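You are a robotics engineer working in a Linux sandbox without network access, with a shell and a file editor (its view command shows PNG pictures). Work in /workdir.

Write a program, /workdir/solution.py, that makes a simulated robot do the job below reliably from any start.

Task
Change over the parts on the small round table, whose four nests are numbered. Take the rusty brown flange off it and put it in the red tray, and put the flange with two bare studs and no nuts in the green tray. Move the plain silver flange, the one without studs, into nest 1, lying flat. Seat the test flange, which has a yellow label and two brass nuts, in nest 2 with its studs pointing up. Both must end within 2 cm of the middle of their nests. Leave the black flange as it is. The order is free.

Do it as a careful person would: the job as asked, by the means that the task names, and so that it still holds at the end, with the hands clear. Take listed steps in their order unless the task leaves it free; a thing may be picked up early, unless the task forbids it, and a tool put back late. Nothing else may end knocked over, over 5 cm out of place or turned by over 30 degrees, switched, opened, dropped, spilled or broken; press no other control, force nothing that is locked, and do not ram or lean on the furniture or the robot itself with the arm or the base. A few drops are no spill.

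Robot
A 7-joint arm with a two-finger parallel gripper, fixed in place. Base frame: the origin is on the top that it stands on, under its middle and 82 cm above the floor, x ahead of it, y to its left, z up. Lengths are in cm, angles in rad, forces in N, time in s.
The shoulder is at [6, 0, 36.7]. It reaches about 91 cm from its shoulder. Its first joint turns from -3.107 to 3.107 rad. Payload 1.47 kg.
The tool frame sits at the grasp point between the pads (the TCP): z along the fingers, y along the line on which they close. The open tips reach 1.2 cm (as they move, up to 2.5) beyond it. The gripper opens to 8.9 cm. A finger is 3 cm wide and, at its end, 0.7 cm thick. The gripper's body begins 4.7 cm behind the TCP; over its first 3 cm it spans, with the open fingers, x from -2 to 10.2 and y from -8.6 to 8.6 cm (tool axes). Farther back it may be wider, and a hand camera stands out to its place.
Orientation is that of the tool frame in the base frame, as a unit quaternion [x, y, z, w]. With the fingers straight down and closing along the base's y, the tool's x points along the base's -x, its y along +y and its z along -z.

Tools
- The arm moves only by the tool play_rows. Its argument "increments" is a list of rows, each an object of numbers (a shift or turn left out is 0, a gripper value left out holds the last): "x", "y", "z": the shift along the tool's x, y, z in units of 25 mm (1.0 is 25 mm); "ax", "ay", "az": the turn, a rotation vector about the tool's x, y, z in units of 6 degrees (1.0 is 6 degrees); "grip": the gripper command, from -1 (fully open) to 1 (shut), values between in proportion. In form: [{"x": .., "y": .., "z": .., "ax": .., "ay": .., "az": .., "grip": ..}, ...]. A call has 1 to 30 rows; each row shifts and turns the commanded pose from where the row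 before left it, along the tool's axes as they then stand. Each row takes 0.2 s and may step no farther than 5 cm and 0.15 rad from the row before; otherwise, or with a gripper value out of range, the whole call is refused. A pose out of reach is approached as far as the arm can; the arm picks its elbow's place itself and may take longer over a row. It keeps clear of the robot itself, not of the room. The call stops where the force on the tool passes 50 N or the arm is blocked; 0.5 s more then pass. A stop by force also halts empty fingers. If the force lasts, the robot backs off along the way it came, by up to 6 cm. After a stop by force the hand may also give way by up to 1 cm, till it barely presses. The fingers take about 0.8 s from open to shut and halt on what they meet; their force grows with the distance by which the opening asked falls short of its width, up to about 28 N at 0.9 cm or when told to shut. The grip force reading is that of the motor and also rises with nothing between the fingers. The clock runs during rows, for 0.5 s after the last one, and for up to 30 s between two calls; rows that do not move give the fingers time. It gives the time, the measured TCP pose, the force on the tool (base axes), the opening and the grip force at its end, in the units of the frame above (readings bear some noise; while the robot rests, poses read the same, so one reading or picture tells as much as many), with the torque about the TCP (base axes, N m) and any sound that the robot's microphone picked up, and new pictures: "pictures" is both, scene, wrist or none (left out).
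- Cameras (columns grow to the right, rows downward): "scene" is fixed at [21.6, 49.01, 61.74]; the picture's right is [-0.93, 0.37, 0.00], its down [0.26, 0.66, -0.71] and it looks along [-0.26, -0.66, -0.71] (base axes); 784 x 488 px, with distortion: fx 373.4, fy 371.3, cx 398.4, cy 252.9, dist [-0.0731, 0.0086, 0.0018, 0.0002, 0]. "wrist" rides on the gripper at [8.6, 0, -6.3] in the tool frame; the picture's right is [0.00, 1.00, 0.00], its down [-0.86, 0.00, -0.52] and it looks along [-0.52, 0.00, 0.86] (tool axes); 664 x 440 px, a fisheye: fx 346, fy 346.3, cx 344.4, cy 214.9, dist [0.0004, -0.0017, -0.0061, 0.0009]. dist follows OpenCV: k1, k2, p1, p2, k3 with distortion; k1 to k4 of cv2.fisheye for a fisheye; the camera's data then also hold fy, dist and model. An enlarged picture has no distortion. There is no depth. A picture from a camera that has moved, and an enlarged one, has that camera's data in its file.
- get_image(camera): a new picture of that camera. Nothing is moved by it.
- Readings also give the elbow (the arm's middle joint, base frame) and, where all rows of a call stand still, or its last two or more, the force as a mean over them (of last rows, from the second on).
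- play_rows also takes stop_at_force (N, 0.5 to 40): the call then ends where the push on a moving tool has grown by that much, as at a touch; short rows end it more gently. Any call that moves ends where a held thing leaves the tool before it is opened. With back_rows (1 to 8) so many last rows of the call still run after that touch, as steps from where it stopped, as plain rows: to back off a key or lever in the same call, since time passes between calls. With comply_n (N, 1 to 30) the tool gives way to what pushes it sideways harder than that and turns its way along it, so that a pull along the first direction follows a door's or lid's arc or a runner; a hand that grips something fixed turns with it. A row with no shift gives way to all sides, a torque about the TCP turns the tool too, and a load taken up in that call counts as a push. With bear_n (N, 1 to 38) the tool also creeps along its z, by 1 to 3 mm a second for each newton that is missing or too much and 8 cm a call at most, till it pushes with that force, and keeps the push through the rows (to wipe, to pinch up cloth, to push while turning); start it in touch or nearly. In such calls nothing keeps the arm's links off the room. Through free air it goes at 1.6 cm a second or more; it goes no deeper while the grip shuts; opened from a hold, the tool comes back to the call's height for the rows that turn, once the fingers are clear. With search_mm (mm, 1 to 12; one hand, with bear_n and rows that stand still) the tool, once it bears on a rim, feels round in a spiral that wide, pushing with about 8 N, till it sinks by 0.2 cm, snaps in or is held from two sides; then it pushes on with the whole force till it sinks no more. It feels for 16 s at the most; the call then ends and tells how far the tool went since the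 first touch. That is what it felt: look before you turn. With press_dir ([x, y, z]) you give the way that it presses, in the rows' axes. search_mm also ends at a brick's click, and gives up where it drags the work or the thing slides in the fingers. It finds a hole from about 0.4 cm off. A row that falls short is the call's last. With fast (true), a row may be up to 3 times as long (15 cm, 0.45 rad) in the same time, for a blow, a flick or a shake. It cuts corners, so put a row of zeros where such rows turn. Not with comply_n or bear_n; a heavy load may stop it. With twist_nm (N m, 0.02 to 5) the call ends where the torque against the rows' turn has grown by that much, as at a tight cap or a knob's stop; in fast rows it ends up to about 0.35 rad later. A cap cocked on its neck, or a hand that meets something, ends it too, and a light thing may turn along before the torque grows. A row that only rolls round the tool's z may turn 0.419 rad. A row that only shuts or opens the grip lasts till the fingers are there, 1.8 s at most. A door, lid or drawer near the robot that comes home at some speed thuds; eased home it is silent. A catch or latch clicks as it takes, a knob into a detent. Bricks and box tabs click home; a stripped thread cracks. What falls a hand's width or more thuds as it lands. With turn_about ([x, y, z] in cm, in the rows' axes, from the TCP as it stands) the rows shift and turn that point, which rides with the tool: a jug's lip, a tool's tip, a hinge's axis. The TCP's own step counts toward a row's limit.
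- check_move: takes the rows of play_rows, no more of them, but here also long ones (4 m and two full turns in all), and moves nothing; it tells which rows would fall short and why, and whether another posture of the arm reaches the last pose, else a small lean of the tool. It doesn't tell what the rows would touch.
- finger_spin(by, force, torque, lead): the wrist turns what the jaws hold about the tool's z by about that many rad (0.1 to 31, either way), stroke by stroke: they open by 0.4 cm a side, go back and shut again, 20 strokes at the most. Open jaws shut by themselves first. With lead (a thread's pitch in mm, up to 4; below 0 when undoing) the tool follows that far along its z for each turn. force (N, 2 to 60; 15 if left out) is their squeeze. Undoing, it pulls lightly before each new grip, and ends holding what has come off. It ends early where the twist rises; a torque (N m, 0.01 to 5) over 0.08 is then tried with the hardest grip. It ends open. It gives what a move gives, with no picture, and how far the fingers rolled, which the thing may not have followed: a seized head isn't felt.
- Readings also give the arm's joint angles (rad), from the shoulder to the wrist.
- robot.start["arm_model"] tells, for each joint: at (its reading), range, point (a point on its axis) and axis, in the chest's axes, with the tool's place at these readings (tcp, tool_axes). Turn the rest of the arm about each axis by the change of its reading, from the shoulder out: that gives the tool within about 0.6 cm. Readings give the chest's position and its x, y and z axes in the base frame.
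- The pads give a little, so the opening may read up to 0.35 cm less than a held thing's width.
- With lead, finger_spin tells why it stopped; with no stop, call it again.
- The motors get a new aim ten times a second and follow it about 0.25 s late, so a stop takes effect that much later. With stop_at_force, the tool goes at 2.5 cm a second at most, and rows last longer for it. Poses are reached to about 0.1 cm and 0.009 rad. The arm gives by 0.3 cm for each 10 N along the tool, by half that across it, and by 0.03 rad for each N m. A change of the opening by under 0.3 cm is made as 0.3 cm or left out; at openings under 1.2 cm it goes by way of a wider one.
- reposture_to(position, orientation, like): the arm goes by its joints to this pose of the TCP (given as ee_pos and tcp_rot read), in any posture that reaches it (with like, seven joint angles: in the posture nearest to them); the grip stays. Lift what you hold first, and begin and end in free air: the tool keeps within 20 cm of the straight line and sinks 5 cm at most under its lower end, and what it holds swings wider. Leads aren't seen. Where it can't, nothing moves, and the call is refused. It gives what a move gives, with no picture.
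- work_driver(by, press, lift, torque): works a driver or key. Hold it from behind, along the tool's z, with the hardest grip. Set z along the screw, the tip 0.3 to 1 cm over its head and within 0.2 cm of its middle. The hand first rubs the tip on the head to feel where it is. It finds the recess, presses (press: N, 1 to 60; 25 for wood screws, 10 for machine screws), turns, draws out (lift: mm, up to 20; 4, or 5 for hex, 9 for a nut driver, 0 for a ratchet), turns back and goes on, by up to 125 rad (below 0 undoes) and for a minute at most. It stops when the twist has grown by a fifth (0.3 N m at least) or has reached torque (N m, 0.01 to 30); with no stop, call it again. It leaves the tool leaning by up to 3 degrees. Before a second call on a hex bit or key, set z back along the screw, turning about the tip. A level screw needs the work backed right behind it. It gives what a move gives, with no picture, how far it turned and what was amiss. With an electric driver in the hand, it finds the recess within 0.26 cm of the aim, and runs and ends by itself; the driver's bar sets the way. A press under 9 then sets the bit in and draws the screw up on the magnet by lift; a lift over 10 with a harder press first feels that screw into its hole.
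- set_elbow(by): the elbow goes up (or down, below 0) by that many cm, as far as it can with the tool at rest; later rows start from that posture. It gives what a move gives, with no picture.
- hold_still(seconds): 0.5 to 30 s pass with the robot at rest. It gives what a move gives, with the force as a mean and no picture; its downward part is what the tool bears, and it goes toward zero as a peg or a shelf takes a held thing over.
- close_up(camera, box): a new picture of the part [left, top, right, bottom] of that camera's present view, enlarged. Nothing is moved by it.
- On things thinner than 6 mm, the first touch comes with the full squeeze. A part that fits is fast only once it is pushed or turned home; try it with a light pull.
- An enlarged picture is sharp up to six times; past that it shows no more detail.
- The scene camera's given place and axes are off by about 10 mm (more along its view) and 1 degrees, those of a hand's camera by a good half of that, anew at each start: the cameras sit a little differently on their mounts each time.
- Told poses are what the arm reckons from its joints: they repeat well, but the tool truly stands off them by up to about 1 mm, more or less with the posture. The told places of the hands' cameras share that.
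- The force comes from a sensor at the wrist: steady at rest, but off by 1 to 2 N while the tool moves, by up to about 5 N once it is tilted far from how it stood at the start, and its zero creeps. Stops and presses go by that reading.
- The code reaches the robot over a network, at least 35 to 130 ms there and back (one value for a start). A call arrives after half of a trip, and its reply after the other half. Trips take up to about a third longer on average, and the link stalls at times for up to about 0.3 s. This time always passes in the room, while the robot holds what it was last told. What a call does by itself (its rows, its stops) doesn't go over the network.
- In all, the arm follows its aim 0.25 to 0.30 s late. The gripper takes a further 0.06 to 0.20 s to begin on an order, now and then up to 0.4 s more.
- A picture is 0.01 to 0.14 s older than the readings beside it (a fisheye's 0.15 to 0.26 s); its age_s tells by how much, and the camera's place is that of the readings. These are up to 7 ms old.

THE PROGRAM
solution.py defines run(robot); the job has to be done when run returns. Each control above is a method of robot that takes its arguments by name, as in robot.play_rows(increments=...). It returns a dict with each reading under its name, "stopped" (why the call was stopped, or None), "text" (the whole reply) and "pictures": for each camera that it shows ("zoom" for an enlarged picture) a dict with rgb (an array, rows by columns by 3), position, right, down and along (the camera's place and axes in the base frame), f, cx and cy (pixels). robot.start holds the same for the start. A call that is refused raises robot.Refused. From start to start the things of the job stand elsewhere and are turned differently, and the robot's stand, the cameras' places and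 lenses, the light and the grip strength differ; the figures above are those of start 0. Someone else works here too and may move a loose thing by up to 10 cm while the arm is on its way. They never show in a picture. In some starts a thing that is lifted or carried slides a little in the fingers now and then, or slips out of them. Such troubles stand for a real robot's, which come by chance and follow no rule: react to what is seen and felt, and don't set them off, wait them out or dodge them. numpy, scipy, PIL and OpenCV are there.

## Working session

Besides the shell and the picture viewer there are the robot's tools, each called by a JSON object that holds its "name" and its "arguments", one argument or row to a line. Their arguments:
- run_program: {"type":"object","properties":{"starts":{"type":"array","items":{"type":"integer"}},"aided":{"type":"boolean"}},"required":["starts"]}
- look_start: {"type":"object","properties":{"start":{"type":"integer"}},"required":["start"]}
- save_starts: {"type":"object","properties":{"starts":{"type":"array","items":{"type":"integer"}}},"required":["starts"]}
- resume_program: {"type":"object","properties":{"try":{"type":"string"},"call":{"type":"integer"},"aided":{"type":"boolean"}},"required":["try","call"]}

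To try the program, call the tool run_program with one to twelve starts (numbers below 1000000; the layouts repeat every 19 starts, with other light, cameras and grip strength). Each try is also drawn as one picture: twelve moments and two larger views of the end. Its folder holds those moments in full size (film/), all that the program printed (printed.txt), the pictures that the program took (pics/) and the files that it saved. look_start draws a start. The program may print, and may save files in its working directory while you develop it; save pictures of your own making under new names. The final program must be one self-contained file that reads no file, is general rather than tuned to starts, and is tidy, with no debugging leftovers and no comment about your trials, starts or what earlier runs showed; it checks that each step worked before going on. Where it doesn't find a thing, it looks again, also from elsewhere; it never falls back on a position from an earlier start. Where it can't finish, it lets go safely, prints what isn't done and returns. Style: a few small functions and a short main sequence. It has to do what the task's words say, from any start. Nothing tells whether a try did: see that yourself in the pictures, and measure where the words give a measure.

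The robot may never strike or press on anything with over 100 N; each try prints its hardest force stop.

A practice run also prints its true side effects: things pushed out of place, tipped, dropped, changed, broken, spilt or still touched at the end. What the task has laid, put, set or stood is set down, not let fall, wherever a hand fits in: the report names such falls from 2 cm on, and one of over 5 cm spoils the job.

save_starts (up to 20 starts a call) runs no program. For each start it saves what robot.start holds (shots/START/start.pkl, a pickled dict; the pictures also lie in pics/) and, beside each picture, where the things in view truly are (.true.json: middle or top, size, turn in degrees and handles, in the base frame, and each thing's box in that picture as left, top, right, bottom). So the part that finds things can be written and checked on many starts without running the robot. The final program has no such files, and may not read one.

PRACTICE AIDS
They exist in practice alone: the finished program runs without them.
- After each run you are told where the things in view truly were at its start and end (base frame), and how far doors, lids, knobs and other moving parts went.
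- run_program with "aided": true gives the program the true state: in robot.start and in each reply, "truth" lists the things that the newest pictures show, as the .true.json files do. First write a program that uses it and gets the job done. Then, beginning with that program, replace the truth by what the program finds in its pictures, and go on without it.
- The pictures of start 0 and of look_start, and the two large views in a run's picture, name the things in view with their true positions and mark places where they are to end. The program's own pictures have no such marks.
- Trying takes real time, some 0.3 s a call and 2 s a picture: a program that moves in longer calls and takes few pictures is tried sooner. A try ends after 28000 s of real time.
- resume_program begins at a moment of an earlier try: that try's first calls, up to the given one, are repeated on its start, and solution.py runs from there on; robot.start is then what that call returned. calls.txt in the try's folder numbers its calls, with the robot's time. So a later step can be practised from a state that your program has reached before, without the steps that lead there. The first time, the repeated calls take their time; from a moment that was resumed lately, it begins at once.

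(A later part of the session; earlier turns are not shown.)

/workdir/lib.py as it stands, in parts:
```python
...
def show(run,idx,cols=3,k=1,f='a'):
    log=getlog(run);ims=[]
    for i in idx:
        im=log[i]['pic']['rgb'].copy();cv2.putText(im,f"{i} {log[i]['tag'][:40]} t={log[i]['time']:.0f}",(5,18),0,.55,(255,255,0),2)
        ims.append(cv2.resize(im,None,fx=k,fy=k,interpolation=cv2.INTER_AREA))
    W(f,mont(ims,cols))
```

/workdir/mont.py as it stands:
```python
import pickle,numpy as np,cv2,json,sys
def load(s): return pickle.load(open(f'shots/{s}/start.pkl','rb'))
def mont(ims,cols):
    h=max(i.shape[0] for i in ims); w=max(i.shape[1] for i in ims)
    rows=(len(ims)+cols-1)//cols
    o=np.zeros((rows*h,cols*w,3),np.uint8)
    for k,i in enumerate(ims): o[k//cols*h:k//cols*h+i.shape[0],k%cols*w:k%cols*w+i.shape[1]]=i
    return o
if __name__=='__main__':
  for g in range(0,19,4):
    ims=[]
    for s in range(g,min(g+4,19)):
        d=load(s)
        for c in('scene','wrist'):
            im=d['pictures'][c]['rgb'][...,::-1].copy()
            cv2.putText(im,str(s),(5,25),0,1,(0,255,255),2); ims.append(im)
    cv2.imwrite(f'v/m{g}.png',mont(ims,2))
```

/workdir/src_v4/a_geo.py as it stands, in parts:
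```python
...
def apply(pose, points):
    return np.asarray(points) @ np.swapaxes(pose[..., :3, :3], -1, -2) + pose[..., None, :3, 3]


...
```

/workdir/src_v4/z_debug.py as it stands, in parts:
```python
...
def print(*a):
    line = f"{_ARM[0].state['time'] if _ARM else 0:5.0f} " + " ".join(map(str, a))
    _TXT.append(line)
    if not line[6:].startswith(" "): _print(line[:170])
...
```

```bash
cd /workdir; python audit.py $(cd runs; ls -d 019_* 020_*) 2>&1 | tail -60; sed -n '/^ *377/,/^ *462/p' runs/020_start213/log.txt | cut -c1-330
```

```text
019_start200 
019_start201 
019_start202 
019_start203 292 Trouble: the test flange is nowhere to be seen within reach; 370 Trouble: the test flange is nowhere to be seen within reach; 413 Trouble: the test flange is nowhere to be seen within reach; 492 Trouble: the test flange is nowhere to be seen within reach; 535 Trouble: the test flange is nowhere to be seen within reach; 614 Trouble: the test flange is nowhere to be seen within reach
019_start204 
019_start205 
019_start206 
019_start207 
020_start208 
020_start209 
020_start210 
020_start211 
020_start212 
020_start213 455 Trouble: the arm fell short
020_start214 t391 seat [0.22, 0.04, 0.22, 1.72, 0.7]
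020_start215 
020_start216 
020_start217 
020_start218 
  377   pic 49 find<transfer<change_over [35.34, 5.34, 22.44, 70.62, 0.36] elbow [-1.32, -3.3, 65.4] J [0.3, -0.4, -0.2, 2.8, -0.1, 0.8, -1.0]
  377     find [34.79, 3.98, 6.74, 143.73, 0.19]
  377 > pick ['plain flange']
  377    grasp cost (np.float64(2.3), np.float64(4.4), array([34.4,  6.8,  9.3, -4.8, -0. ,  0.2]))
  386   pic 50 pick<transfer<change_over [34.33, 6.88, 10.55, 8.49, 0.57] elbow [10.6, 1.2, 66.09] J [0.2, -0.0, 0.1, 2.9, -0.0, 0.3, 0.1]
  390 > lift ['plain flange']
  392 > place ['plain flange']
  392 > check_hold []
  392   pic 51 check_hold<target<lower<place [34.42, 6.75, 10.67, 8.95, 0.26] elbow [10.51, 1.1, 66.09] J [0.2, -0.0, 0.1, 2.9, 0.0, 0.3, 0.1]
  392     check_hold ([-0.06, 2.99, 2.54, -136.87, 1.08], 2.44, [0.3, -0.1, -1.6])
  396 > check_hold []
  396   pic 52 check_hold<target<lower<place [30.9, -0.57, 11.82, -46.93, 1.13] elbow [4.67, 0.39, 66.39] J [-0.1, -0.2, 0.1, 3.0, 0.0, 0.3, 0.8]
  396     check_hold ([0.0, 2.88, 2.56, -136.99, 1.19], 2.44, [0.3, 0.0, -2.0])
  397 > check_hold []
  397   pic 53 check_hold<place<transfer [30.85, -0.61, 11.15, -47.18, 0.99] elbow [5.91, 0.3, 66.5] J [-0.1, -0.2, 0.0, 3.0, 0.1, 0.3, 0.8]
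  397     check_hold ([0.03, 2.89, 2.56, -137.0, 1.15], 2.44, [0.3, -0.2, -1.8])
  402 ! stopped in row 15: the force on the tool passed its limit at 50 N (the readings are from after the stop); the commanded pose is now the measured one [] [30.87, -0.66, 9.69] [-0.3, -0.5, -2.0] [-0.052, -0.087, 0.04, 3.033, 0.075, 0.18, 0.735]
  402     felt short 0.77 [30.87, -0.66, 9.69] [-0.3, -0.5, -2.0]
  407 > is_done ['plain flange']
  407 > find ['plain flange']
  410   pic 54 find<is_done<transfer [29.33, -3.93, 22.91, -69.32, 0.16] elbow [-9.7, 3.91, 61.72] J [-0.2, -0.8, 0.1, 3.0, 0.1, 0.9, 1.0]
  416   pic 55 find<is_done<transfer [29.57, -1.35, 22.89, 56.46, 0.11] elbow [-10.3, -6.19, 60.78] J [0.3, -0.8, -0.4, 3.0, -0.3, 1.0, -0.8]
  416     find [28.99, -2.63, 6.74, 90.26, 0.97]
  416    seat [-0.01  0.16 -0.06 -0.39  0.97]
  416     is_done True
  420   pic 56 inspect_goal<transfer<change_over [43.68, -16.39, 24.04, -23.54, 0.36] elbow [8.47, -2.09, 66.3] J [0.0, -0.1, -0.4, 2.4, -0.0, 0.8, 0.0]
  420 > find ['test flange']
  424   pic 57 find<transfer<change_over [49.79, -3.41, 34.72, -4.36, 0.51] elbow [7.7, -1.01, 66.4] J [0.2, -0.1, -0.2, 2.1, -0.0, 1.1, 0.0]
  429   pic 58 find<transfer<change_over [47.36, 38.34, 34.76, 42.92, 0.26] elbow [16.6, 8.91, 63.01] J [0.7, 0.3, 0.1, 1.6, -0.0, 1.2, 0.0]
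  436   pic 59 find<transfer<change_over [44.28, -41.98, 35.49, -47.59, 4.77] elbow [17.21, -6.61, 63.51] J [-0.3, 0.3, -0.6, 1.7, 0.2, 1.2, -0.1]
  444   pic 60 find<transfer<change_over [3.07, -18.59, 32.15, -99.11, 9.86] elbow [6.61, 19.7, 59.0] J [-1.6, -0.9, -0.1, 2.7, -0.1, 1.5, 0.1]
  455 ! None ["out of reach, approached as far as the arm can: row 8 (row 8: the arm would meet the robot's body; short by 3.3 cm and 0.087 rad)"] [15.51, 38.93, 34.34] [0.0, -0.5, 0.3] [-1.073, -2.0, 0.532, 2.065, 1.527, 2.665, -1.114]
  455 Trouble: the arm fell short
  455 > let_go []
  470   pic 61 inspect_goal<transfer<change_over [43.8, -16.24, 24.06, -23.43, 0.26] elbow [7.89, -3.31, 66.2] J [0.4, -0.1, -0.8, 2.4, -0.1, 0.8, 0.1]
  470 > find ['test flange']
  473   pic 62 find<transfer<change_over [49.85, -3.38, 34.66, -4.24, 0.11] elbow [7.8, -2.8, 66.32] J [0.6, -0.1, -0.7, 2.1, -0.1, 1.1, 0.1]
  479   pic 63 find<transfer<change_over [47.23, 38.38, 34.61, 42.71, 0.34] elbow [14.79, 11.12, 62.9] J [1.0, 0.3, -0.3, 1.6, 0.1, 1.3, -0.1]
  486   pic 64 find<transfer<change_over [44.72, -41.98, 35.44, -47.34, 4.83] elbow [20.2, -4.8, 62.39] J [-0.0, 0.4, -1.0, 1.6, 0.4, 1.2, -0.2]
  494   pic 65 find<transfer<change_over [3.08, -18.54, 32.17, -99.1, 9.88] elbow [6.9, 19.61, 59.11] J [-1.6, -0.9, -0.1, 2.7, -0.0, 1.5, 0.1]
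  505   pic 66 find<transfer<change_over [5.52, 41.76, 34.65, 90.65, 0.16] elbow [-4.11, 0.59, 64.7] J [0.4, -0.4, 1.0, 2.2, 0.4, 1.2, -0.3]
  509   pic 67 find<transfer<change_over [9.12, 36.86, 15.67, 24.01, 0.34] elbow [-1.1, 5.92, 65.0] J [-0.1, -0.3, 1.6, 2.6, 0.5, 0.6, 0.7]
  515   pic 68 find<transfer<change_over [6.49, 37.11, 15.6, 150.34, 0.23] elbow [5.02, 5.51, 65.9] J [-0.3, -0.0, 1.8, 2.6, 0.1, 0.5, -1.1]
  515     find [7.71, 36.25, -0.01, 89.74, 0.25]
  515 > pick ['test flange']
  515    grasp cost (np.float64(7.1), np.float64(1.2), array([ 7.7, 36.3,  1.8, -6.6, -0. ,  0.2]))
  523   pic 69 pick<transfer<change_over [7.68, 36.3, 3.07, 80.92, 0.36] elbow [-0.08, 17.2, 60.19] J [-1.1, -0.5, 2.8, 2.5, 0.8, 0.2, -0.5]
  526 > lift ['test flange']
  528     felt short 0.18 [7.7, 36.11, 2.61] [0.3, -0.5, -2.5]
  530 > place ['test flange']
  530 > check_hold []
  530   pic 70 check_hold<target<lower<place [7.74, 36.32, 3.2, 80.51, 0.41] elbow [-0.19, 17.11, 60.3] J [-1.1, -0.5, 2.8, 2.5, 0.8, 0.2, -0.5]
  530     check_hold ([-0.17, 0.1, 1.89, -10.12, 0.61], 7.25, [-0.2, -0.6, -2.4])
  535 > check_hold []
  535   pic 71 check_hold<target<lower<place [41.63, -15.39, 12.93, -10.44, 0.41] elbow [18.8, 7.38, 62.51] J [-2.3, -0.4, 2.0, 2.5, 0.7, 0.6, -0.8]
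  535     check_hold ([0.11, 0.15, 1.82, -9.1, 1.75], 7.25, [0.0, -0.7, -2.3])
  538 > check_hold []
  538   pic 72 check_hold<place<transfer [41.53, -15.19, 9.96, -9.19, 1.7] elbow [21.3, 7.51, 61.1] J [-2.4, -0.5, 2.1, 2.5, 0.8, 0.6, -0.8]
  538     check_hold ([0.11, 0.16, 1.85, -10.23, 1.7], 7.25, [-0.1, -0.6, -2.2])
  542     felt short 0.94 [41.48, -15.21, 8.8] [0.1, -0.6, -2.1]
  547 > is_done ['test flange']
  547 > find ['test flange']
  554   pic 73 find<is_done<transfer [41.71, -16.84, 22.56, -86.44, 0.16] elbow [8.29, -0.78, 66.39] J [-0.5, -0.1, 0.1, 2.5, 0.0, 0.8, 1.1]
  560   pic 74 find<is_done<transfer [42.73, -14.44, 22.55, 39.41, 0.11] elbow [8.2, -0.89, 66.42] J [-0.3, -0.1, -0.0, 2.5, -0.0, 0.8, -1.1]
  560     find [41.69, -15.38, 6.83, -1.07, 0.57]
  560    seat [ 0.11  0.03  0.03 -0.96  0.57]
  560     is_done True
  560 > is_done ['rusty flange']
  560 > find ['rusty flange']
  568   pic 75 find<is_done [5.81, -40.4, 22.57, -151.51, 0.16] elbow [4.8, -3.31, 66.29] J [-1.0, -0.1, -0.5, 2.4, -0.1, 0.8, 1.1]
  574   pic 76 find<is_done [8.45, -40.43, 22.58, -25.29, 0.26] elbow [4.78, -3.4, 66.29] J [-0.9, -0.1, -0.6, 2.4, -0.1, 0.8, -1.0]
  580   pic 77 find<is_done [-2.67, -39.13, 15.75, -163.56, 0.23] elbow [6.59, -8.1, 65.3] J [-1.1, 0.1, -0.7, 2.5, 0.1, 0.6, 1.0]
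  585   pic 78 find<is_done [-0.09, -39.66, 15.75, -37.56, 0.16] elbow [6.4, -8.0, 65.41] J [-1.2, 0.1, -0.5, 2.5, 0.1, 0.6, -1.1]
  585     find [-1.21, -38.77, 0.38, 30.57, 0.33]
  585 > find ['red tray']
  589   pic 79 find<is_done [1.98, -46.65, 31.95, -94.94, 0.26] elbow [5.61, -5.29, 66.0] J [-1.1, 0.0, -0.5, 2.1, 0.0, 1.1, -0.0]
  589     find [2.72, -37.76, 0.0, 14.45, 0.0]
  589     is_done True
  589 > is_done ['bare-studded flange']
  589 > find ['bare-studded flange']
  598   pic 80 find<is_done [29.35, 37.65, 15.94, -3.32, 0.16] elbow [15.61, 6.79, 64.01] J [0.3, 0.3, 0.7, 2.3, -0.3, 0.6, 1.3]
  603   pic 81 find<is_done [27.04, 39.04, 15.76, 123.03, 0.11] elbow [20.8, 4.39, 62.09] J [-0.0, 0.4, 1.1, 2.3, -0.6, 0.7, -0.6]
  603     find [27.74, 37.86, 0.43, 59.96, 0.28]
  603 > find ['green tray']
  607   pic 82 find<is_done [32.14, 45.62, 31.88, 60.26, 0.26] elbow [17.11, 6.4, 63.6] J [0.2, 0.3, 1.0, 1.8, -0.3, 1.2, 0.2]
  607     find [27.55, 37.8, 0.0, 97.05, 0.0]
  607     is_done True
  607 > is_done ['plain flange']
  607 > find ['plain flange']
  614   pic 83 find<is_done [29.63, -3.98, 22.28, -69.38, 0.32] elbow [-8.41, 7.0, 61.8] J [-0.4, -0.7, 0.2, 3.0, 0.2, 0.9, 0.9]
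  620   pic 84 find<is_done [29.76, -1.42, 22.28, 56.46, 0.11] elbow [-9.58, -2.79, 61.9] J [0.1, -0.7, -0.2, 3.0, -0.2, 0.9, -0.9]
  620     find [28.99, -2.64, 6.78, 89.9, 0.69]
  620    seat [-0.01  0.16 -0.02 -0.03  0.69]
  620     is_done True
  620 > is_done ['test flange']
  620 > find ['test flange']
  626   pic 85 find<is_done [41.77, -16.89, 22.41, -86.27, 0.16] elbow [8.28, -1.28, 66.4] J [-0.4, -0.1, -0.1, 2.5, -0.0, 0.8, 1.1]
  631   pic 86 find<is_done [42.87, -14.42, 22.35, 39.62, 0.32] elbow [8.4, -1.31, 66.3] J [-0.2, -0.1, -0.1, 2.5, -0.0, 0.8, -1.0]
  631     find [41.69, -15.37, 6.81, -1.11, 0.51]
  631    seat [ 0.12  0.03  0.01 -1.    0.51]
  631     is_done True
  636 All four flanges are in place.
```

```bash
cd /workdir; cat src/z_debug.py; cat lib.py; ls runs/020_start213; grep -n "" runs/020_start213/calls.txt | sed -n '150,260p' | cut -c1-120
```

```text
# ---- development logging (not part of the final program)
import pickle, sys, io, builtins, traceback
_LOG, _TXT, _ARM = [], [], []
_print = builtins.print
def print(*a):
    line = f"{_ARM[0].state['time'] if _ARM else 0:5.0f} " + " ".join(map(str, a))
    _TXT.append(line)
    if not line[6:].startswith(" "): _print(line[:170])
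def _wrap(name, show=None):
    f = globals()[name]
    def g(*a, **k):
        _TXT.append(f"{_ARM[0].state['time'] if _ARM else 0:5.0f} > {name} {[x for x in a if isinstance(x, str)]}")
        r = f(*a, **k)
        if show: print("   ", name, show(r, a))
        return r
    globals()[name] = g
def _p(p): return np.round([*p[:3, 3], np.degrees(heading(p)), np.degrees(np.arccos(np.clip(abs(p[2, 2]), 0, 1)))], 2).tolist()
_wrap("find", lambda r, a: _p(a[1].things[a[2]])); _wrap("pick"); _wrap("lift"); _wrap("place"); _wrap("let_go")
_wrap("is_done", lambda r, a: r)
_wrap("check_hold", lambda r, a: (_p(a[0].hold), a[0].state["opening"], a[0].state["force"]))
_wrap("find_table", lambda r, a: (_p(a[1].table), a[0].mount[:3, 3].round(2), {k: _p(v) for k, v in a[1].things.items()}))
_init, _play, _feel = Arm.__init__, Arm.play, Arm.feel
def _i(self, robot): _init(self, robot); _ARM.append(self)
def _look(self, table=None):
    r = self.robot.get_image(camera="wrist"); fr = sys._getframe(1); names = []
    while fr and len(names) < 6: names.append(fr.f_code.co_name); fr = fr.f_back
    pic = dict(r["pictures"]["wrist"]); v = View(dict(pic), self.mount, table)
    pic["rgb"] = cv2.imencode(".png", pic["rgb"])[1]
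    tag = "<".join(n for n in names if n not in ("g", "<genexpr>", "attempt", "look_at", "run", "_run"))
    _LOG.append(dict(tag=tag, pic=pic, truth=r.get("truth"), pose=self.pose, mount=self.mount, hold=self.hold, time=self.state["time"]))
    _TXT.append(f"{self.state['time']:5.0f}   pic {len(_LOG) - 1} {tag} {_p(self.pose)} elbow {self.state['elbow']} J {np.round(self.state['joint angles'], 1).tolist()}")
    return v
def _pl(self, poses, **o):
    try: _play(self, poses, **o)
    finally:
        s = self.state
        if (s["stopped"] and "as much as was asked" not in s["stopped"]) or "reach" in s["text"]:
            print("!", s["stopped"], [l for l in s["text"].split("\n") if "reach" in l], s["ee_pos"], s["force"], s["joint angles"])
def _f(self, goal, *a, **k):
    r = _feel(self, goal, *a, **k)
    if r > 0.12: print("    felt short", round(r, 2), self.state["ee_pos"], self.state["force"])
    return r
Arm.__init__, Arm.look, Arm.play, Arm.feel = _i, _look, _pl, _f

# dev experiments, switched by /workdir/src/zz_opts.py
_OPT = dict(drop=0, kinds=None, seed=0)
_rng = np.random.default_rng(0)
_travel0, _pinches0 = travel, pinches
def travel(arm, scene, goal, without=None):
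    if arm.hold is not None and without and _OPT["drop"] and _DROPS.get(without, 0) < _OPT["drop"] and without in _OPT.get("who", JOBS) and apart(arm.pose, goal) > 12:
        _DROPS[without] = _DROPS.get(without, 0) + 1
        r = route(arm.pose, goal, scene.obstacles(without=without), hand(arm.width, arm.hold))
        rng = np.random.default_rng(int(abs(arm.pose[:3, 3]).sum() * 1e4) + _OPT["seed"])
        R = np.array(r); c = (R @ arm.hold)[:, :3, 3]
        pts = scene.obstacles(without=without)
        rough = np.array([np.ptp([scene.floor_at(p + d) for d in ([0,0,0],[4,0,0],[-4,0,0],[0,4,0],[0,-4,0])]) > 1 or
                          ((norm(pts[:, :2] - p[:2], axis=1) < 4) & (pts[:, 2] > scene.floor_at(p) + 1.5)).any() for p in c])
        k = rng.choice(np.flatnonzero(rough)) if rough.any() else rng.integers(len(r))
        arm.follow(r[:k + 1] + [flat(*rng.uniform(-1.5, 1.5, 2)) @ r[k]])
        arm.grip(arm.width + SLACK); arm.hold = None
        print("test drop of", without, "at", arm.pose[:3, 3].round(1))
        raise Trouble("test drop")
    _travel0(arm, scene, goal, without)
_DROPS = {}
def pinches(name):
    for pinch, cost in _pinches0(name):
        w = norm(pinch[0] - pinch[1]); kind = "width" if w > 7 else "face" if w < .7 else "stud" if w < .9 else "end" if w > 4 else "wall"
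        yield pinch, cost - 5 * (kind == (_OPT["kinds"] or {}).get(name))
_run = run
def run(robot):
    try: _run(robot)
    except Exception: print(traceback.format_exc()[-600:]); _print(traceback.format_exc()[-900:])
    finally:
        pickle.dump(_LOG, open("log.pkl", "wb")); open("log.txt", "w").write("\n".join(_TXT))
import pickle,glob,json,time,os
for f in sorted(glob.glob('/workdir/src/[a-y]_*.py')): exec(compile(open(f).read(),f,'exec'))
from mont import mont,load
np.set_printoptions(precision=2,suppress=True,linewidth=160)
NAMES={'rusty flange':'rusty flange','zinc-plated flange':'plain flange','bare studded flange':'bare-studded flange','studded test flange':'test flange','blackened flange':'black flange'}
def tr(truth):
    o={}
    for t in truth or []:
        n=t['name']
        if n in NAMES: o[NAMES[n]]=flat(*t['centre'][:2],t['centre'][2]-t['size'][2]/2,np.radians(t['yaw']));o['tilt '+NAMES[n]]=t['tilt']
        if n=='round table nest one': o['table']=flat(*t['top'],np.radians(t['yaw']))@inv(nest(1))
        if n=='red scrap tray': o['red tray']=flat(*(t.get('top') or t['centre'])[:2],0,np.radians(t['yaw']))
        if n=='green tray': o['green tray']=flat(*(t.get('top') or t['centre'])[:2],0,np.radians(t['yaw']))
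    return o
def draw(view,segs,im=None,k=1,col=(0,255,0)):
    if im is None: im=cv2.resize(view.rgb,None,fx=k,fy=k,interpolation=cv2.INTER_CUBIC)
    for p in view.project(segs[:,0]):
        x,y=np.round((p+.5)*k-.5).astype(int)
        if 0<=x<im.shape[1] and 0<=y<im.shape[0]: im[y:y+1+(k>1),x:x+1+(k>1)]=col
    return im
def W(f,im): cv2.imwrite('/workdir/v/'+f+'.png',im[...,::-1] if im.ndim==3 else im)
def dpose(a,b,sym=np.pi):
    return np.r_[a[:3,3]-b[:3,3],np.degrees((heading(a)-heading(b)+sym/2)%sym-sym/2)]
def getlog(run):
    log=pickle.load(open(f'/workdir/runs/{run}/log.pkl','rb'))
    for l in log: l['pic']['rgb']=cv2.imdecode(l['pic']['rgb'],1)
    return log
def show(run,idx,cols=3,k=1,f='a'):
    log=getlog(run);ims=[]
    for i in idx:
        im=log[i]['pic']['rgb'].copy();cv2.putText(im,f"{i} {log[i]['tag'][:40]} t={log[i]['time']:.0f}",(5,18),0,.55,(255,255,0),2)
        ims.append(cv2.resize(im,None,fx=k,fy=k,interpolation=cv2.INTER_AREA))
    W(f,mont(ims,cols))
calls.txt
film
film.png
log.pkl
log.txt
pics
printed.txt
solution.py
150:150 350.7 s play_rows
151:151 351.9 s play_rows
152:152 353.5 s play_rows
153:153 354.9 s play_rows
154:154 354.9 s get_image
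155:155 357.0 s play_rows
156:156 358.1 s play_rows
157:157 361.4 s play_rows
158:158 363.9 s play_rows
159:159 365.8 s reposture_to
160:160 369.0 s play_rows
161:161 369.1 s get_image
162:162 371.9 s play_rows
163:163 372.0 s get_image
164:164 377.2 s play_rows
165:165 377.3 s get_image
166:166 379.6 s play_rows
167:167 382.6 s play_rows
168:168 386.1 s play_rows
169:169 386.1 s get_image
170:170 388.3 s play_rows
171:171 389.5 s play_rows
172:172 391.1 s play_rows
173:173 392.5 s play_rows
174:174 392.6 s get_image
175:175 395.5 s play_rows
176:176 395.5 s get_image
177:177 397.1 s play_rows
178:178 397.2 s get_image
179:179 398.6 s play_rows
180:180 402.1 s play_rows
181:181 403.7 s play_rows
182:182 406.9 s play_rows
183:183 409.1 s play_rows
184:184 410.5 s play_rows
185:185 410.5 s get_image
186:186 415.8 s play_rows
187:187 415.9 s get_image
188:188 420.3 s play_rows
189:189 420.4 s get_image
190:190 423.6 s play_rows
191:191 423.7 s get_image
192:192 429.2 s play_rows
193:193 429.3 s get_image
194:194 436.1 s play_rows
195:195 436.2 s get_image
196:196 444.1 s play_rows
197:197 444.1 s get_image
198:198 452.4 s play_rows
199:199 454.6 s play_rows
200:200 457.8 s play_rows
201:201 459.2 s play_rows
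202:202 463.8 s reposture_to
203:203 469.7 s play_rows
204:204 469.8 s get_image
205:205 473.0 s play_rows
206:206 473.1 s get_image
207:207 478.6 s play_rows
208:208 478.7 s get_image
209:209 485.6 s play_rows
210:210 485.6 s get_image
211:211 493.8 s play_rows
212:212 493.9 s get_image
213:213 501.5 s play_rows
214:214 504.9 s play_rows
215:215 504.9 s get_image
216:216 509.4 s play_rows
217:217 509.4 s get_image
218:218 514.7 s play_rows
219:219 514.8 s get_image
220:220 519.0 s play_rows
221:221 522.8 s play_rows
222:222 522.9 s get_image
223:223 525.4 s play_rows
224:224 526.5 s play_rows
225:225 528.1 s play_rows
226:226 529.5 s play_rows
227:227 529.6 s get_image
228:228 535.4 s play_rows
229:229 535.4 s get_image
230:230 537.9 s play_rows
231:231 538.0 s get_image
232:232 539.4 s play_rows
233:233 542.2 s play_rows
234:234 543.4 s play_rows
235:235 546.6 s play_rows
236:236 549.4 s play_rows
237:237 551.5 s reposture_to
238:238 554.5 s play_rows
239:239 554.6 s get_image
240:240 559.9 s play_rows
241:241 559.9 s get_image
242:242 567.4 s play_rows
243:243 568.4 s play_rows
244:244 568.4 s get_image
245:245 573.7 s play_rows
246:246 573.8 s get_image
247:247 579.7 s play_rows
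248:248 579.8 s get_image
249:249 585.1 s play_rows
250:250 585.1 s get_image
251:251 588.6 s play_rows
252:252 588.7 s get_image
253:253 595.5 s play_rows
254:254 598.0 s play_rows
255:255 598.0 s get_image
256:256 603.3 s play_rows
257:257 603.3 s get_image
258:258 607.2 s play_rows
259:259 607.3 s get_image
260:260 614.1 s play_rows
```

```bash
cd /workdir; python - <<'E'
import pickle
s=pickle.load(open('shots/0/start.pkl','rb'))
for j in s['arm_model']['joints'] if 'joints' in s['arm_model'] else s['arm_model']: print(j)
E
grep -h "passed its limit\|blocked" runs/0{14,15,17,18,19,20}_*/log.txt | cut -c1-300; grep -l "passed its limit" runs/*/log.txt; python -c "
from lib import *
show('020_start213',[50,51,52,53,54,55],3)"
```

```text
at
range
point
axis
slides
tcp
tool_axes
  402 ! stopped in row 15: the force on the tool passed its limit at 50 N (the readings are from after the stop); the commanded pose is now the measured one [] [30.87, -0.66, 9.69] [-0.3, -0.5, -2.0] [-0.052, -0.087, 0.04, 3.033, 0.075, 0.18, 0.735]
runs/009_start6/log.txt
runs/020_start213/log.txt
```

View /workdir/v/a.png

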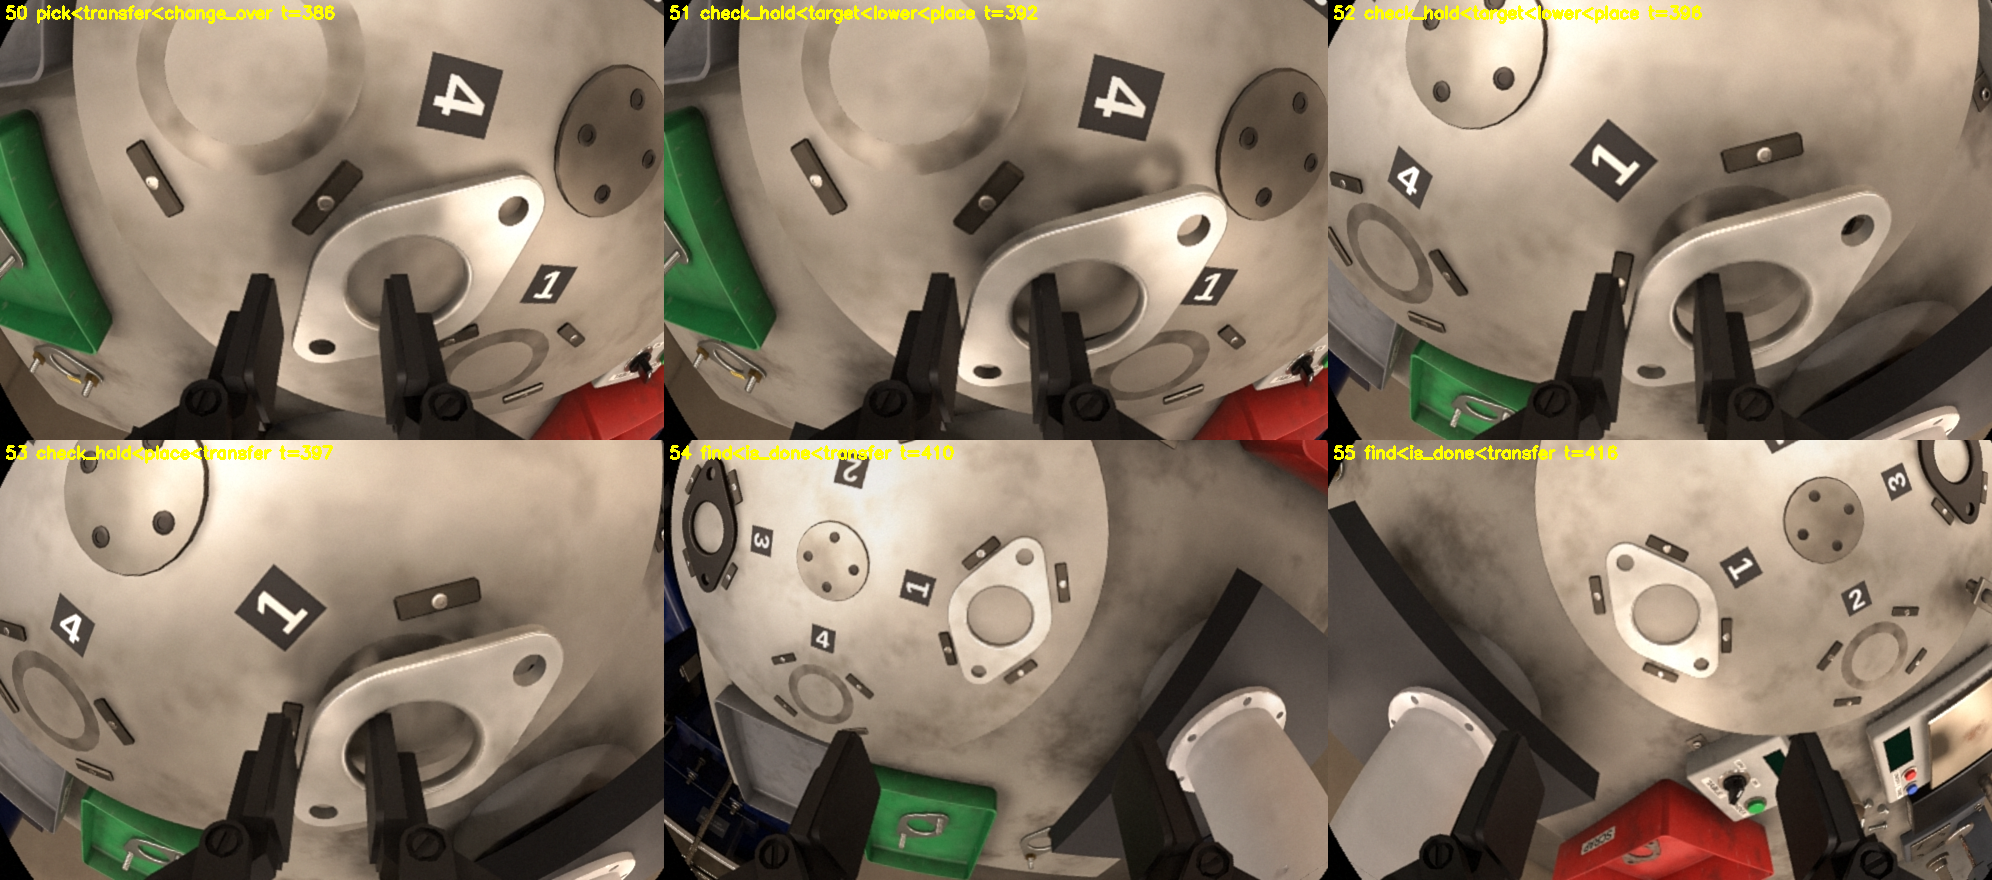

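```bash
cd /workdir; grep -h -B3 "passed its limit" runs/009_start6/log.txt | cut -c1-300; python - <<'E'
import pickle
s=pickle.load(open('shots/0/start.pkl','rb'))
print(s['arm_model']['range'])
E
cat > solution.py <<'E'
def run(robot):
    s = robot.start
    print(s["ee_pos"], s["force"], s["joint angles"], s["opening"])
    for i in range(16):
        s = robot.play_rows(increments=[{"z": 0.12 / 2.5}], stop_at_force=3)
        print(i, s["ee_pos"], s["force"], s["wrist_torque"], s["opening"], s["stopped"])
        if s["stopped"] or s["force"][2] > 3: break
    print(s["text"])
E
```

```text
  641   pic 54 find<transfer [39.26, 32.87, 24.19, 106.1, 0.26] elbow [7.81, 9.79, 64.69] J [-1.3, -0.2, 2.0, 2.2, 0.3, 0.9, -1.3]
  659   pic 55 find<transfer [40.06, -34.0, 30.22, -44.9, 50.01] elbow [-3.2, -8.4, 63.78] J [-2.8, 0.5, 1.9, 2.5, -2.1, 0.2, 1.7]
  674   pic 56 find<transfer [42.7, -48.79, 14.12, -121.97, 44.88] elbow [1.11, -25.3, 51.61] J [-1.9, 0.9, 1.0, 2.0, -2.3, 0.5, 2.7]
  682 ! stopped in row 5: the force on the tool passed its limit at 55 N (the readings are from after the stop); the commanded pose is now the measured one [] [45.18, -46.24, 16.98] [0.9, 0.8, 1.3] [-2.086, 1.119, 1.196, 2.101, -2.435, 0.552, 0.536]
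  682 Trouble: stopped in row 5: the force on the tool passed its limit at 55 N (the readings are from after the stop); the commanded pose is now the measured one
--
  696     find [5.16, -34.25, 0.0, 75.4, 0.0]
  696 > find ['rusty flange']
  700   pic 58 find<transfer [42.76, -49.11, 14.18, -122.13, 45.14] elbow [8.91, -25.9, 51.2] J [-1.6, 1.0, 1.0, 2.1, 0.8, -0.7, -0.1]
  710 ! stopped in row 5: the force on the tool passed its limit at 54 N (the readings are from after the stop); the commanded pose is now the measured one [] [45.48, -46.27, 17.12] [2.3, 1.1, 2.1] [-0.862, 0.616, -0.08, 2.285, -0.223, -0.684, -0.843]
  710 Trouble: stopped in row 5: the force on the tool passed its limit at 54 N (the readings are from after the stop); the commanded pose is now the measured one
--
  721     find [5.16, -34.23, 0.0, 75.4, 0.0]
  721 > find ['rusty flange']
  726   pic 60 find<transfer [42.88, -48.9, 14.29, -122.09, 45.03] elbow [8.81, -25.99, 50.89] J [-1.6, 1.0, 1.0, 2.1, 0.8, -0.7, -0.2]
  735 ! stopped in row 5: the force on the tool passed its limit at 54 N (the readings are from after the stop); the commanded pose is now the measured one [] [45.39, -46.22, 17.18] [1.2, 0.8, 2.3] [-0.977, 0.614, 0.056, 2.293, -0.161, -0.684, -0.951]
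  735 Trouble: stopped in row 5: the force on the tool passed its limit at 54 N (the readings are from after the stop); the commanded pose is now the measured one
--
  747     find [5.18, -34.22, 0.0, 75.36, 0.0]
  747 > find ['rusty flange']
  752   pic 62 find<transfer [42.7, -48.83, 14.09, -121.71, 44.75] elbow [8.81, -25.89, 51.21] J [-1.6, 1.0, 1.0, 2.1, 0.8, -0.7, -0.1]
  761 ! stopped in row 5: the force on the tool passed its limit at 55 N (the readings are from after the stop); the commanded pose is now the measured one [] [45.48, -46.3, 17.1] [1.6, 0.7, 2.2] [-0.888, 0.618, -0.047, 2.286, -0.197, -0.686, -0.869]
  761 Trouble: stopped in row 5: the force on the tool passed its limit at 55 N (the readings are from after the stop); the commanded pose is now the measured one
--
  773     find [5.16, -34.24, 0.0, 75.39, 0.0]
  773 > find ['rusty flange']
  778   pic 64 find<transfer [42.82, -48.66, 14.24, -121.61, 44.91] elbow [8.31, -26.1, 50.79] J [-1.7, 1.0, 1.0, 2.1, 0.8, -0.7, -0.2]
  787 ! stopped in row 5: the force on the tool passed its limit at 54 N (the readings are from after the stop); the commanded pose is now the measured one [] [45.45, -46.23, 17.08] [1.7, -0.1, 2.7] [-0.81, 0.62, -0.143, 2.283, -0.253, -0.689, -0.791]
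  787 Trouble: stopped in row 5: the force on the tool passed its limit at 54 N (the readings are from after the stop); the commanded pose is now the measured one
--
  799     find [5.18, -34.22, 0.0, 75.41, 0.0]
  799 > find ['rusty flange']
  804   pic 66 find<transfer [42.77, -48.88, 14.13, -121.99, 45.01] elbow [9.0, -25.79, 51.3] J [-1.6, 1.0, 1.0, 2.1, 0.8, -0.7, -0.1]
  813 ! stopped in row 5: the force on the tool passed its limit at 54 N (the readings are from after the stop); the commanded pose is now the measured one [] [45.42, -46.16, 17.1] [2.0, 1.9, 2.0] [-0.925, 0.613, -0.005, 2.292, -0.19, -0.677, -0.901]
  813 Trouble: stopped in row 5: the force on the tool passed its limit at 54 N (the readings are from after the stop); the commanded pose is now the measured one
--
 1325     find [5.14, -34.25, 0.0, 75.36, 0.0]
 1325 > find ['rusty flange']
 1330   pic 139 find<transfer [42.82, -48.8, 14.15, -121.87, 44.93] elbow [17.5, -18.39, 57.11] J [2.1, -0.6, -3.0, 2.2, 0.1, -0.5, 1.0]
 1339 ! stopped in row 5: the force on the tool passed its limit at 53 N (the readings are from after the stop); the commanded pose is now the measured one [] [45.16, -46.32, 17.3] [1.7, 0.0, 1.7] [1.47, -0.663, -2.379, 2.0, -2.731, 0.265, 1.272]
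 1339 Trouble: stopped in row 5: the force on the tool passed its limit at 53 N (the readings are from after the stop); the commanded pose is now the measured one
--
 1352     find [5.18, -34.24, 0.0, 75.38, 0.0]
 1352 > find ['rusty flange']
 1357   pic 141 find<transfer [42.85, -48.8, 14.16, -122.09, 45.03] elbow [8.82, -26.1, 50.8] J [-1.6, 1.0, 1.0, 2.1, 0.8, -0.8, -0.2]
 1366 ! stopped in row 5: the force on the tool passed its limit at 53 N (the readings are from after the stop); the commanded pose is now the measured one [] [45.21, -46.33, 17.14] [1.9, -1.2, 2.0] [-1.016, 0.616, 0.094, 2.295, -0.154, -0.682, -0.984]
 1366 Trouble: stopped in row 5: the force on the tool passed its limit at 53 N (the readings are from after the stop); the commanded pose is now the measured one
--
 1378     find [5.18, -34.24, 0.0, 75.4, 0.0]
 1378 > find ['rusty flange']
 1383   pic 143 find<transfer [42.84, -48.68, 14.31, -121.65, 44.91] elbow [8.61, -25.9, 51.08] J [-1.6, 1.0, 1.0, 2.1, 0.8, -0.7, -0.2]
 1392 ! stopped in row 5: the force on the tool passed its limit at 54 N (the readings are from after the stop); the commanded pose is now the measured one [] [45.36, -46.51, 17.18] [1.1, -0.9, 2.4] [-0.88, 0.623, -0.056, 2.285, -0.187, -0.7, -0.878]
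 1392 Trouble: stopped in row 5: the force on the tool passed its limit at 54 N (the readings are from after the stop); the commanded pose is now the measured one
--
 1404     find [5.19, -34.25, 0.0, 75.37, 0.0]
 1404 > find ['rusty flange']
 1409   pic 145 find<transfer [42.89, -48.77, 14.41, -121.98, 45.07] elbow [8.41, -26.1, 50.79] J [-1.7, 1.0, 1.0, 2.1, 0.8, -0.7, -0.2]
 1418 ! stopped in row 5: the force on the tool passed its limit at 53 N (the readings are from after the stop); the commanded pose is now the measured one [] [45.38, -46.33, 17.18] [2.4, -0.9, 1.8] [-0.834, 0.621, -0.119, 2.285, -0.243, -0.7, -0.81]
 1418 Trouble: stopped in row 5: the force on the tool passed its limit at 53 N (the readings are from after the stop); the commanded pose is now the measured one
--
 1430     find [5.16, -34.23, 0.0, 75.36, 0.0]
 1430 > find ['rusty flange']
 1435   pic 147 find<transfer [42.82, -48.65, 14.25, -122.03, 45.11] elbow [8.6, -26.09, 50.8] J [-1.6, 1.0, 1.0, 2.1, 0.8, -0.8, -0.2]
 1444 ! stopped in row 5: the force on the tool passed its limit at 55 N (the readings are from after the stop); the commanded pose is now the measured one [] [45.35, -46.45, 17.3] [1.6, 0.0, -0.1] [-1.052, 0.614, 0.148, 2.293, -0.101, -0.668, -1.051]
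 1444 Trouble: stopped in row 5: the force on the tool passed its limit at 55 N (the readings are from after the stop); the commanded pose is now the measured one
--
 1455     find [5.16, -34.25, 0.0, 75.38, 0.0]
 1455 > find ['rusty flange']
 1460   pic 149 find<transfer [42.81, -48.82, 14.08, -121.88, 45.13] elbow [8.61, -26.21, 50.59] J [-1.6, 1.0, 1.0, 2.1, 0.8, -0.8, -0.2]
 1470 ! stopped in row 5: the force on the tool passed its limit at 54 N (the readings are from after the stop); the commanded pose is now the measured one [] [45.48, -46.2, 17.16] [2.1, -0.6, 1.7] [-0.949, 0.613, 0.026, 2.292, -0.166, -0.675, -0.935]
 1470 Trouble: stopped in row 5: the force on the tool passed its limit at 54 N (the readings are from after the stop); the commanded pose is now the measured one
--
 1481     find [5.19, -34.25, 0.0, 75.37, 0.0]
 1481 > find ['rusty flange']
 1486   pic 151 find<transfer [42.87, -48.68, 14.14, -121.8, 44.9] elbow [8.59, -26.09, 50.8] J [-1.6, 1.0, 1.0, 2.1, 0.8, -0.7, -0.2]
 1495 ! stopped in row 5: the force on the tool passed its limit at 54 N (the readings are from after the stop); the commanded pose is now the measured one [] [45.3, -46.4, 17.22] [1.3, -0.6, 1.2] [-0.948, 0.613, 0.021, 2.292, -0.164, -0.681, -0.942]
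 1495 Trouble: stopped in row 5: the force on the tool passed its limit at 54 N (the readings are from after the stop); the commanded pose is now the measured one
--
 1507     find [5.16, -34.26, 0.0, 75.35, 0.0]
 1507 > find ['rusty flange']
 1512   pic 153 find<transfer [42.77, -48.88, 14.19, -122.1, 44.89] elbow [8.7, -26.0, 50.91] J [-1.6, 1.0, 1.0, 2.1, 0.8, -0.7, -0.2]
 1521 ! stopped in row 5: the force on the tool passed its limit at 54 N (the readings are from after the stop); the commanded pose is now the measured one [] [45.44, -46.31, 17.18] [1.1, -0.9, 1.2] [-0.935, 0.613, 0.012, 2.292, -0.164, -0.679, -0.932]
 1521 Trouble: stopped in row 5: the force on the tool passed its limit at 54 N (the readings are from after the stop); the commanded pose is now the measured one
[[-3.05433, 3.05433], [-2.02458, 2.05949], [-3.05433, 3.05433], [-0.05236, 3.15905], [-3.05433, 3.05433], [-1.65806, 3.10669], [-3.05433, 3.05433]]
```

{"name": "resume_program", "arguments": {
  "try": "020_start213",
  "call": 179
}}

```text
start 213: the program ran to its end; ended at 408 s after 11 calls; force stops 0; side effects: round table is still touched; table flange is still touched; picture: runs/021_start213/film.png
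truly, at the start (base frame, cm): rusty flange middle [32.2, 1.5, 7.1], turned 158.0 degrees; zinc-plated flange middle [38.3, 12.3, 7.1], turned 180.0 degrees; round table nest one top [28.7, -2.5, 6.8], turned -90.0 degrees; bare studded flange middle [44.5, -12.1, 8.7], turned 90.0 degrees; green tray top [27.4, 37.8, 0.3], turned -83.0 degrees; studded test flange middle [7.6, 36.4, 1.7], turned -90.0 degrees; round table nest two top [41.5, -15.3, 6.8], turned 0.0 degrees; blackened flange middle [54.3, -2.5, 7.1], turned 90.0 degrees; small round table middle [41.5, -2.5, 6.2], turned to -0.0 degrees (shut 0.0, open 360.0); round table power switch middle [23.1, -24.8, 5.2], turned to 0.0 degrees (shut 0.0, open 90.0); round table index button middle [23.1, -30.9, 4.5], slid to -0.0 (shut 0.0, open 0.4); scale pan middle [54.2, -40.0, 4.9], slid to -0.0 (shut 0.0, open 0.8); counting scale middle [50.7, -40.0, 1.8], turned -90.0 degrees; scale power button middle [43.6, -42.2, 4.1], slid to -0.0 (shut 0.0, open 0.4)
truly, at the end (base frame, cm): rusty flange middle [-1.3, -38.7, 0.7], turned -149.0 degrees; zinc-plated flange middle [28.8, -2.5, 7.4], turned 90.0 degrees; round table nest one top [28.7, -2.5, 6.8], turned -90.0 degrees; bare studded flange middle [27.6, 38.0, 2.1], turned -120.0 degrees; green tray top [27.4, 37.8, 0.3], turned -83.0 degrees; studded test flange middle [7.6, 36.4, 1.7], turned -90.0 degrees; round table nest two top [41.5, -15.3, 6.8], turned 0.0 degrees; blackened flange middle [54.3, -2.5, 7.1], turned 90.0 degrees; small round table middle [41.5, -2.5, 6.2], turned to 0.0 degrees (shut 0.0, open 360.0); green tray middle [27.4, 37.8, 2.0], turned -83.0 degrees; grey tray middle [50.0, 34.0, 2.0], turned -90.0 degrees;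 brass nut middle [7.6, 31.8, 1.0], turned -90.0 degrees; steel cup middle [31.0, -43.0, 2.5], turned -90.0 degrees; scale power button middle [43.6, -42.2, 4.1], slid to -0.0 (shut 0.0, open 0.4); counting scale middle [50.7, -40.0, 1.8], turned -90.0 degrees
truly, parts that move: small round table turns from 0 (shut) to 360 (open) degrees: -0 at the start, -0 to -0 on the way, 0 at the end; round table power switch turns from 0 (shut) to 90 (open) degrees: 0 at the start, 0 to 0 on the way, 0 at the end; round table index button slides from 0 (shut) to 4 (open) mm: -0 at the start, -0 to -0 on the way, -0 at the end; scale pan slides from 0 (shut) to 8 (open) mm: -0 at the start, -0 to -0 on the way, -0 at the end; scale power button slides from 0 (shut) to 4 (open) mm: -0 at the start, -0 to -0 on the way, -0 at the end; scale tare button slides from 0 (shut) to 4 (open) mm: -0 at the start, -0 to -0 on the way, -0 at the end
[30.81, -0.67, 10.93] [0.4, -0.1, -1.6] [-0.063, -0.169, 0.047, 3.044, 0.051, 0.25, 0.757] 2.44
0 [30.81, -0.66, 10.78] [0.2, -0.4, -1.3] [0.11, -0.01, 0.0] 2.44 None
1 [30.82, -0.66, 10.74] [0.3, -0.1, -1.4] [0.06, -0.01, -0.01] 2.44 None
2 [30.79, -0.68, 10.58] [0.3, -0.6, -1.3] [0.13, 0.0, 0.0] 2.44 None
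3 [30.79, -0.66, 10.39] [0.5, -0.3, -1.5] [0.08, 0.05, 0.0] 2.44 None
4 [30.79, -0.65, 10.37] [0.2, -0.1, -1.7] [0.07, -0.01, 0.0] 2.44 None
5 [30.83, -0.68, 10.2] [0.4, -0.1, -1.5] [0.06, 0.02, 0.0] 2.44 None
6 [30.8, -0.67, 10.1] [0.0, -0.2, -1.8] [0.07, -0.02, 0.0] 2.44 None
7 [30.83, -0.66, 9.94] [0.1, -0.3, -1.6] [0.08, -0.03, 0.0] 2.44 None
8 [30.83, -0.66, 9.89] [0.1, -0.4, -1.5] [0.09, -0.02, 0.0] 2.44 None
9 [30.85, -0.67, 9.79] [0.1, -0.3, -1.4] [0.09, -0.02, -0.01] 2.44 None
10 [30.8, -0.65, 9.65] [0.2, -0.5, -1.5] [0.12, -0.01, 0.0] 2.44 stopped in row 1: the force on the tool changed by as much as was asked; the commanded pose now lies on the row's line, as far along as the tool got
time: 407.9
ee_pos: [30.8, -0.65, 9.65]
tcp_rot: [0.916, -0.4, 0.007, -0.005]
force: [0.2, -0.5, -1.5]
wrist_torque: [0.12, -0.01, 0.0]
opening: 2.44
finger_force: 28.1
joint angles: [-0.063, -0.089, 0.047, 3.037, 0.054, 0.175, 0.756]
elbow: [8.68, 0.09, 66.39]
joints allow a turn about the tool's z of: [2.443, -4.712]
chest position: [0.01, -0.02, 36.7]
chest axes: [[1.0, 0.0, 0.0], [0.0, 1.0, 0.0], [0.0, 0.0, 1.0]]
stopped in row 1: the force on the tool changed by as much as was asked; the commanded pose now lies on the row's line, as far along as the tool got
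```

```bash
cd /workdir; cat > solution.py <<'E'
def run(robot):
    s = robot.start
    for k in range(6):
        s = robot.play_rows(increments=[{"z": 2 / 17 / 2.5}] * 17 + [{}] * 3, stop_at_force=3)
        print(k, s["ee_pos"], s["force"], s["wrist_torque"], s["opening"], s["stopped"])
        s = robot.play_rows(increments=[{"z": -1.2 / 2.5}] + [{}] * 3)
E
```

```text
(no output)
```

{"name": "resume_program", "arguments": {
  "try": "020_start213",
  "call": 179
}}

```text
start 213: the program ran to its end; ended at 426 s after 12 calls; force stops 5, the hardest at 50 N; side effects: table flange is still touched; picture: runs/022_start213/film.png
truly, at the start (base frame, cm): rusty flange middle [32.2, 1.5, 7.1], turned 158.0 degrees; zinc-plated flange middle [38.3, 12.3, 7.1], turned 180.0 degrees; round table nest one top [28.7, -2.5, 6.8], turned -90.0 degrees; bare studded flange middle [44.5, -12.1, 8.7], turned 90.0 degrees; green tray top [27.4, 37.8, 0.3], turned -83.0 degrees; studded test flange middle [7.6, 36.4, 1.7], turned -90.0 degrees; round table nest two top [41.5, -15.3, 6.8], turned 0.0 degrees; blackened flange middle [54.3, -2.5, 7.1], turned 90.0 degrees; small round table middle [41.5, -2.5, 6.2], turned to -0.0 degrees (shut 0.0, open 360.0); round table power switch middle [23.1, -24.8, 5.2], turned to 0.0 degrees (shut 0.0, open 90.0); round table index button middle [23.1, -30.9, 4.5], slid to -0.0 (shut 0.0, open 0.4); scale pan middle [54.2, -40.0, 4.9], slid to -0.0 (shut 0.0, open 0.8); counting scale middle [50.7, -40.0, 1.8], turned -90.0 degrees; scale power button middle [43.6, -42.2, 4.1], slid to -0.0 (shut 0.0, open 0.4)
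truly, at the end (base frame, cm): rusty flange middle [-1.3, -38.7, 0.7], turned -149.0 degrees; zinc-plated flange middle [29.0, -2.4, 8.6], turned 90.0 degrees; round table nest one top [28.7, -2.5, 6.8], turned -90.0 degrees; bare studded flange middle [27.6, 38.0, 2.1], turned -120.0 degrees; green tray top [27.4, 37.8, 0.3], turned -83.0 degrees; studded test flange middle [7.6, 36.4, 1.7], turned -90.0 degrees; round table nest two top [41.5, -15.3, 6.8], turned 0.0 degrees; blackened flange middle [54.3, -2.5, 7.1], turned 90.0 degrees; small round table middle [41.5, -2.5, 6.2], turned to -0.0 degrees (shut 0.0, open 360.0); green tray middle [27.4, 37.8, 2.0], turned -83.0 degrees; grey tray middle [50.0, 34.0, 2.0], turned -90.0 degrees; brass nut middle [7.6, 31.8, 1.0], turned -90.0 degrees; steel cup middle [31.0, -43.0, 2.5], turned -90.0 degrees; scale power button middle [43.6, -42.2, 4.1], slid to -0.0 (shut 0.0, open 0.4); counting scale middle [50.7, -40.0, 1.8], turned -90.0 degrees
truly, parts that move: small round table turns from 0 (shut) to 360 (open) degrees: -0 at the start, -0 to -0 on the way, -0 at the end; round table power switch turns from 0 (shut) to 90 (open) degrees: 0 at the start, 0 to 0 on the way, 0 at the end; round table index button slides from 0 (shut) to 4 (open) mm: -0 at the start, -0 to -0 on the way, -0 at the end; scale pan slides from 0 (shut) to 8 (open) mm: -0 at the start, -0 to -0 on the way, -0 at the end; scale power button slides from 0 (shut) to 4 (open) mm: -0 at the start, -0 to -0 on the way, -0 at the end
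0 [30.89, -0.65, 9.7] [-0.3, -0.5, -2.0] [0.11, 0.0, -0.01] 2.44 stopped in row 15: the force on the tool passed its limit at 50 N (the readings are from after the stop); the commanded pose is now the measured one
1 [30.95, -0.61, 9.64] [0.6, -0.2, -1.5] [0.1, -0.01, 0.0] 2.44 stopped in row 14: the force on the tool passed its limit at 50 N (the readings are from after the stop); the commanded pose is now the measured one
2 [31.0, -0.68, 9.7] [0.7, -0.3, -1.3] [0.07, 0.03, 0.0] 2.44 stopped in row 13: the force on the tool passed its limit at 50 N (the readings are from after the stop); the commanded pose is now the measured one
3 [31.04, -0.62, 9.64] [0.4, -0.4, -1.0] [0.09, 0.0, -0.01] 2.44 stopped in row 13: the force on the tool passed its limit at 50 N (the readings are from after the stop); the commanded pose is now the measured one
4 [31.05, -0.55, 9.7] [0.5, -0.5, -1.3] [0.12, 0.03, -0.01] 2.44 stopped in row 13: the force on the tool changed by as much as was asked; the commanded pose now lies on the row's line, as far along as the tool got
5 [31.06, -0.55, 9.66] [0.5, -1.0, -1.3] [0.18, 0.0, 0.0] 2.44 stopped in row 13: the force on the tool passed its limit at 50 N (the readings are from after the stop); the commanded pose is now the measured one
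```

```bash
cd /workdir; cat > solution.py <<'E'
import numpy as np
from scipy.spatial.transform import Rotation as R
def run(robot):
    s = robot.start
    def go(s, d, n=1, **o):
        v = R.from_quat(s["tcp_rot"]).inv().apply(d) / 2.5 / n
        return robot.play_rows(increments=[dict(zip("xyz", map(float, v)))] * n + [{}] * 3, **o)
    def to(s, p): return go(s, np.array(p) - s["ee_pos"], 4)
    def show(k, s): print(k, s["ee_pos"], s["force"], s["opening"], (s["stopped"] or "")[:75])
    for step in (0.05, 0.25, 0.5):
        s = to(s, [30.81, -0.67, 10.4]); s = go(s, [0, 0, -1.2], round(1.2 / step), stop_at_force=3); show(("block", step), s)
    s = robot.play_rows(increments=[{"grip": 0.2}])
    s = go(s, [0, 0, 4], 2)
    for name, p in (("table near", [35, -9]), ("table far", [48, 6]), ("flange", [28.8, -2.5]), ("block", [30.81, -0.67])):
        s = to(s, [*p, 13])
        for step in (0.12, 0.25, 0.5, 2):
            s = go(s, [0, 0, -3.4 if step == 0.12 else -2.2 ], min(27, round((3.4 if step == 0.12 else 2.2) / step)), stop_at_force=4)
            if step == 0.12 and not s["stopped"]: s = go(s, [0, 0, -1.5], 12, stop_at_force=4)
            show((name, step), s)
            s = go(s, [0, 0, 1.2])
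        s = go(s, [0, 0, 3], 2)
E
```

```text
(no output)
```

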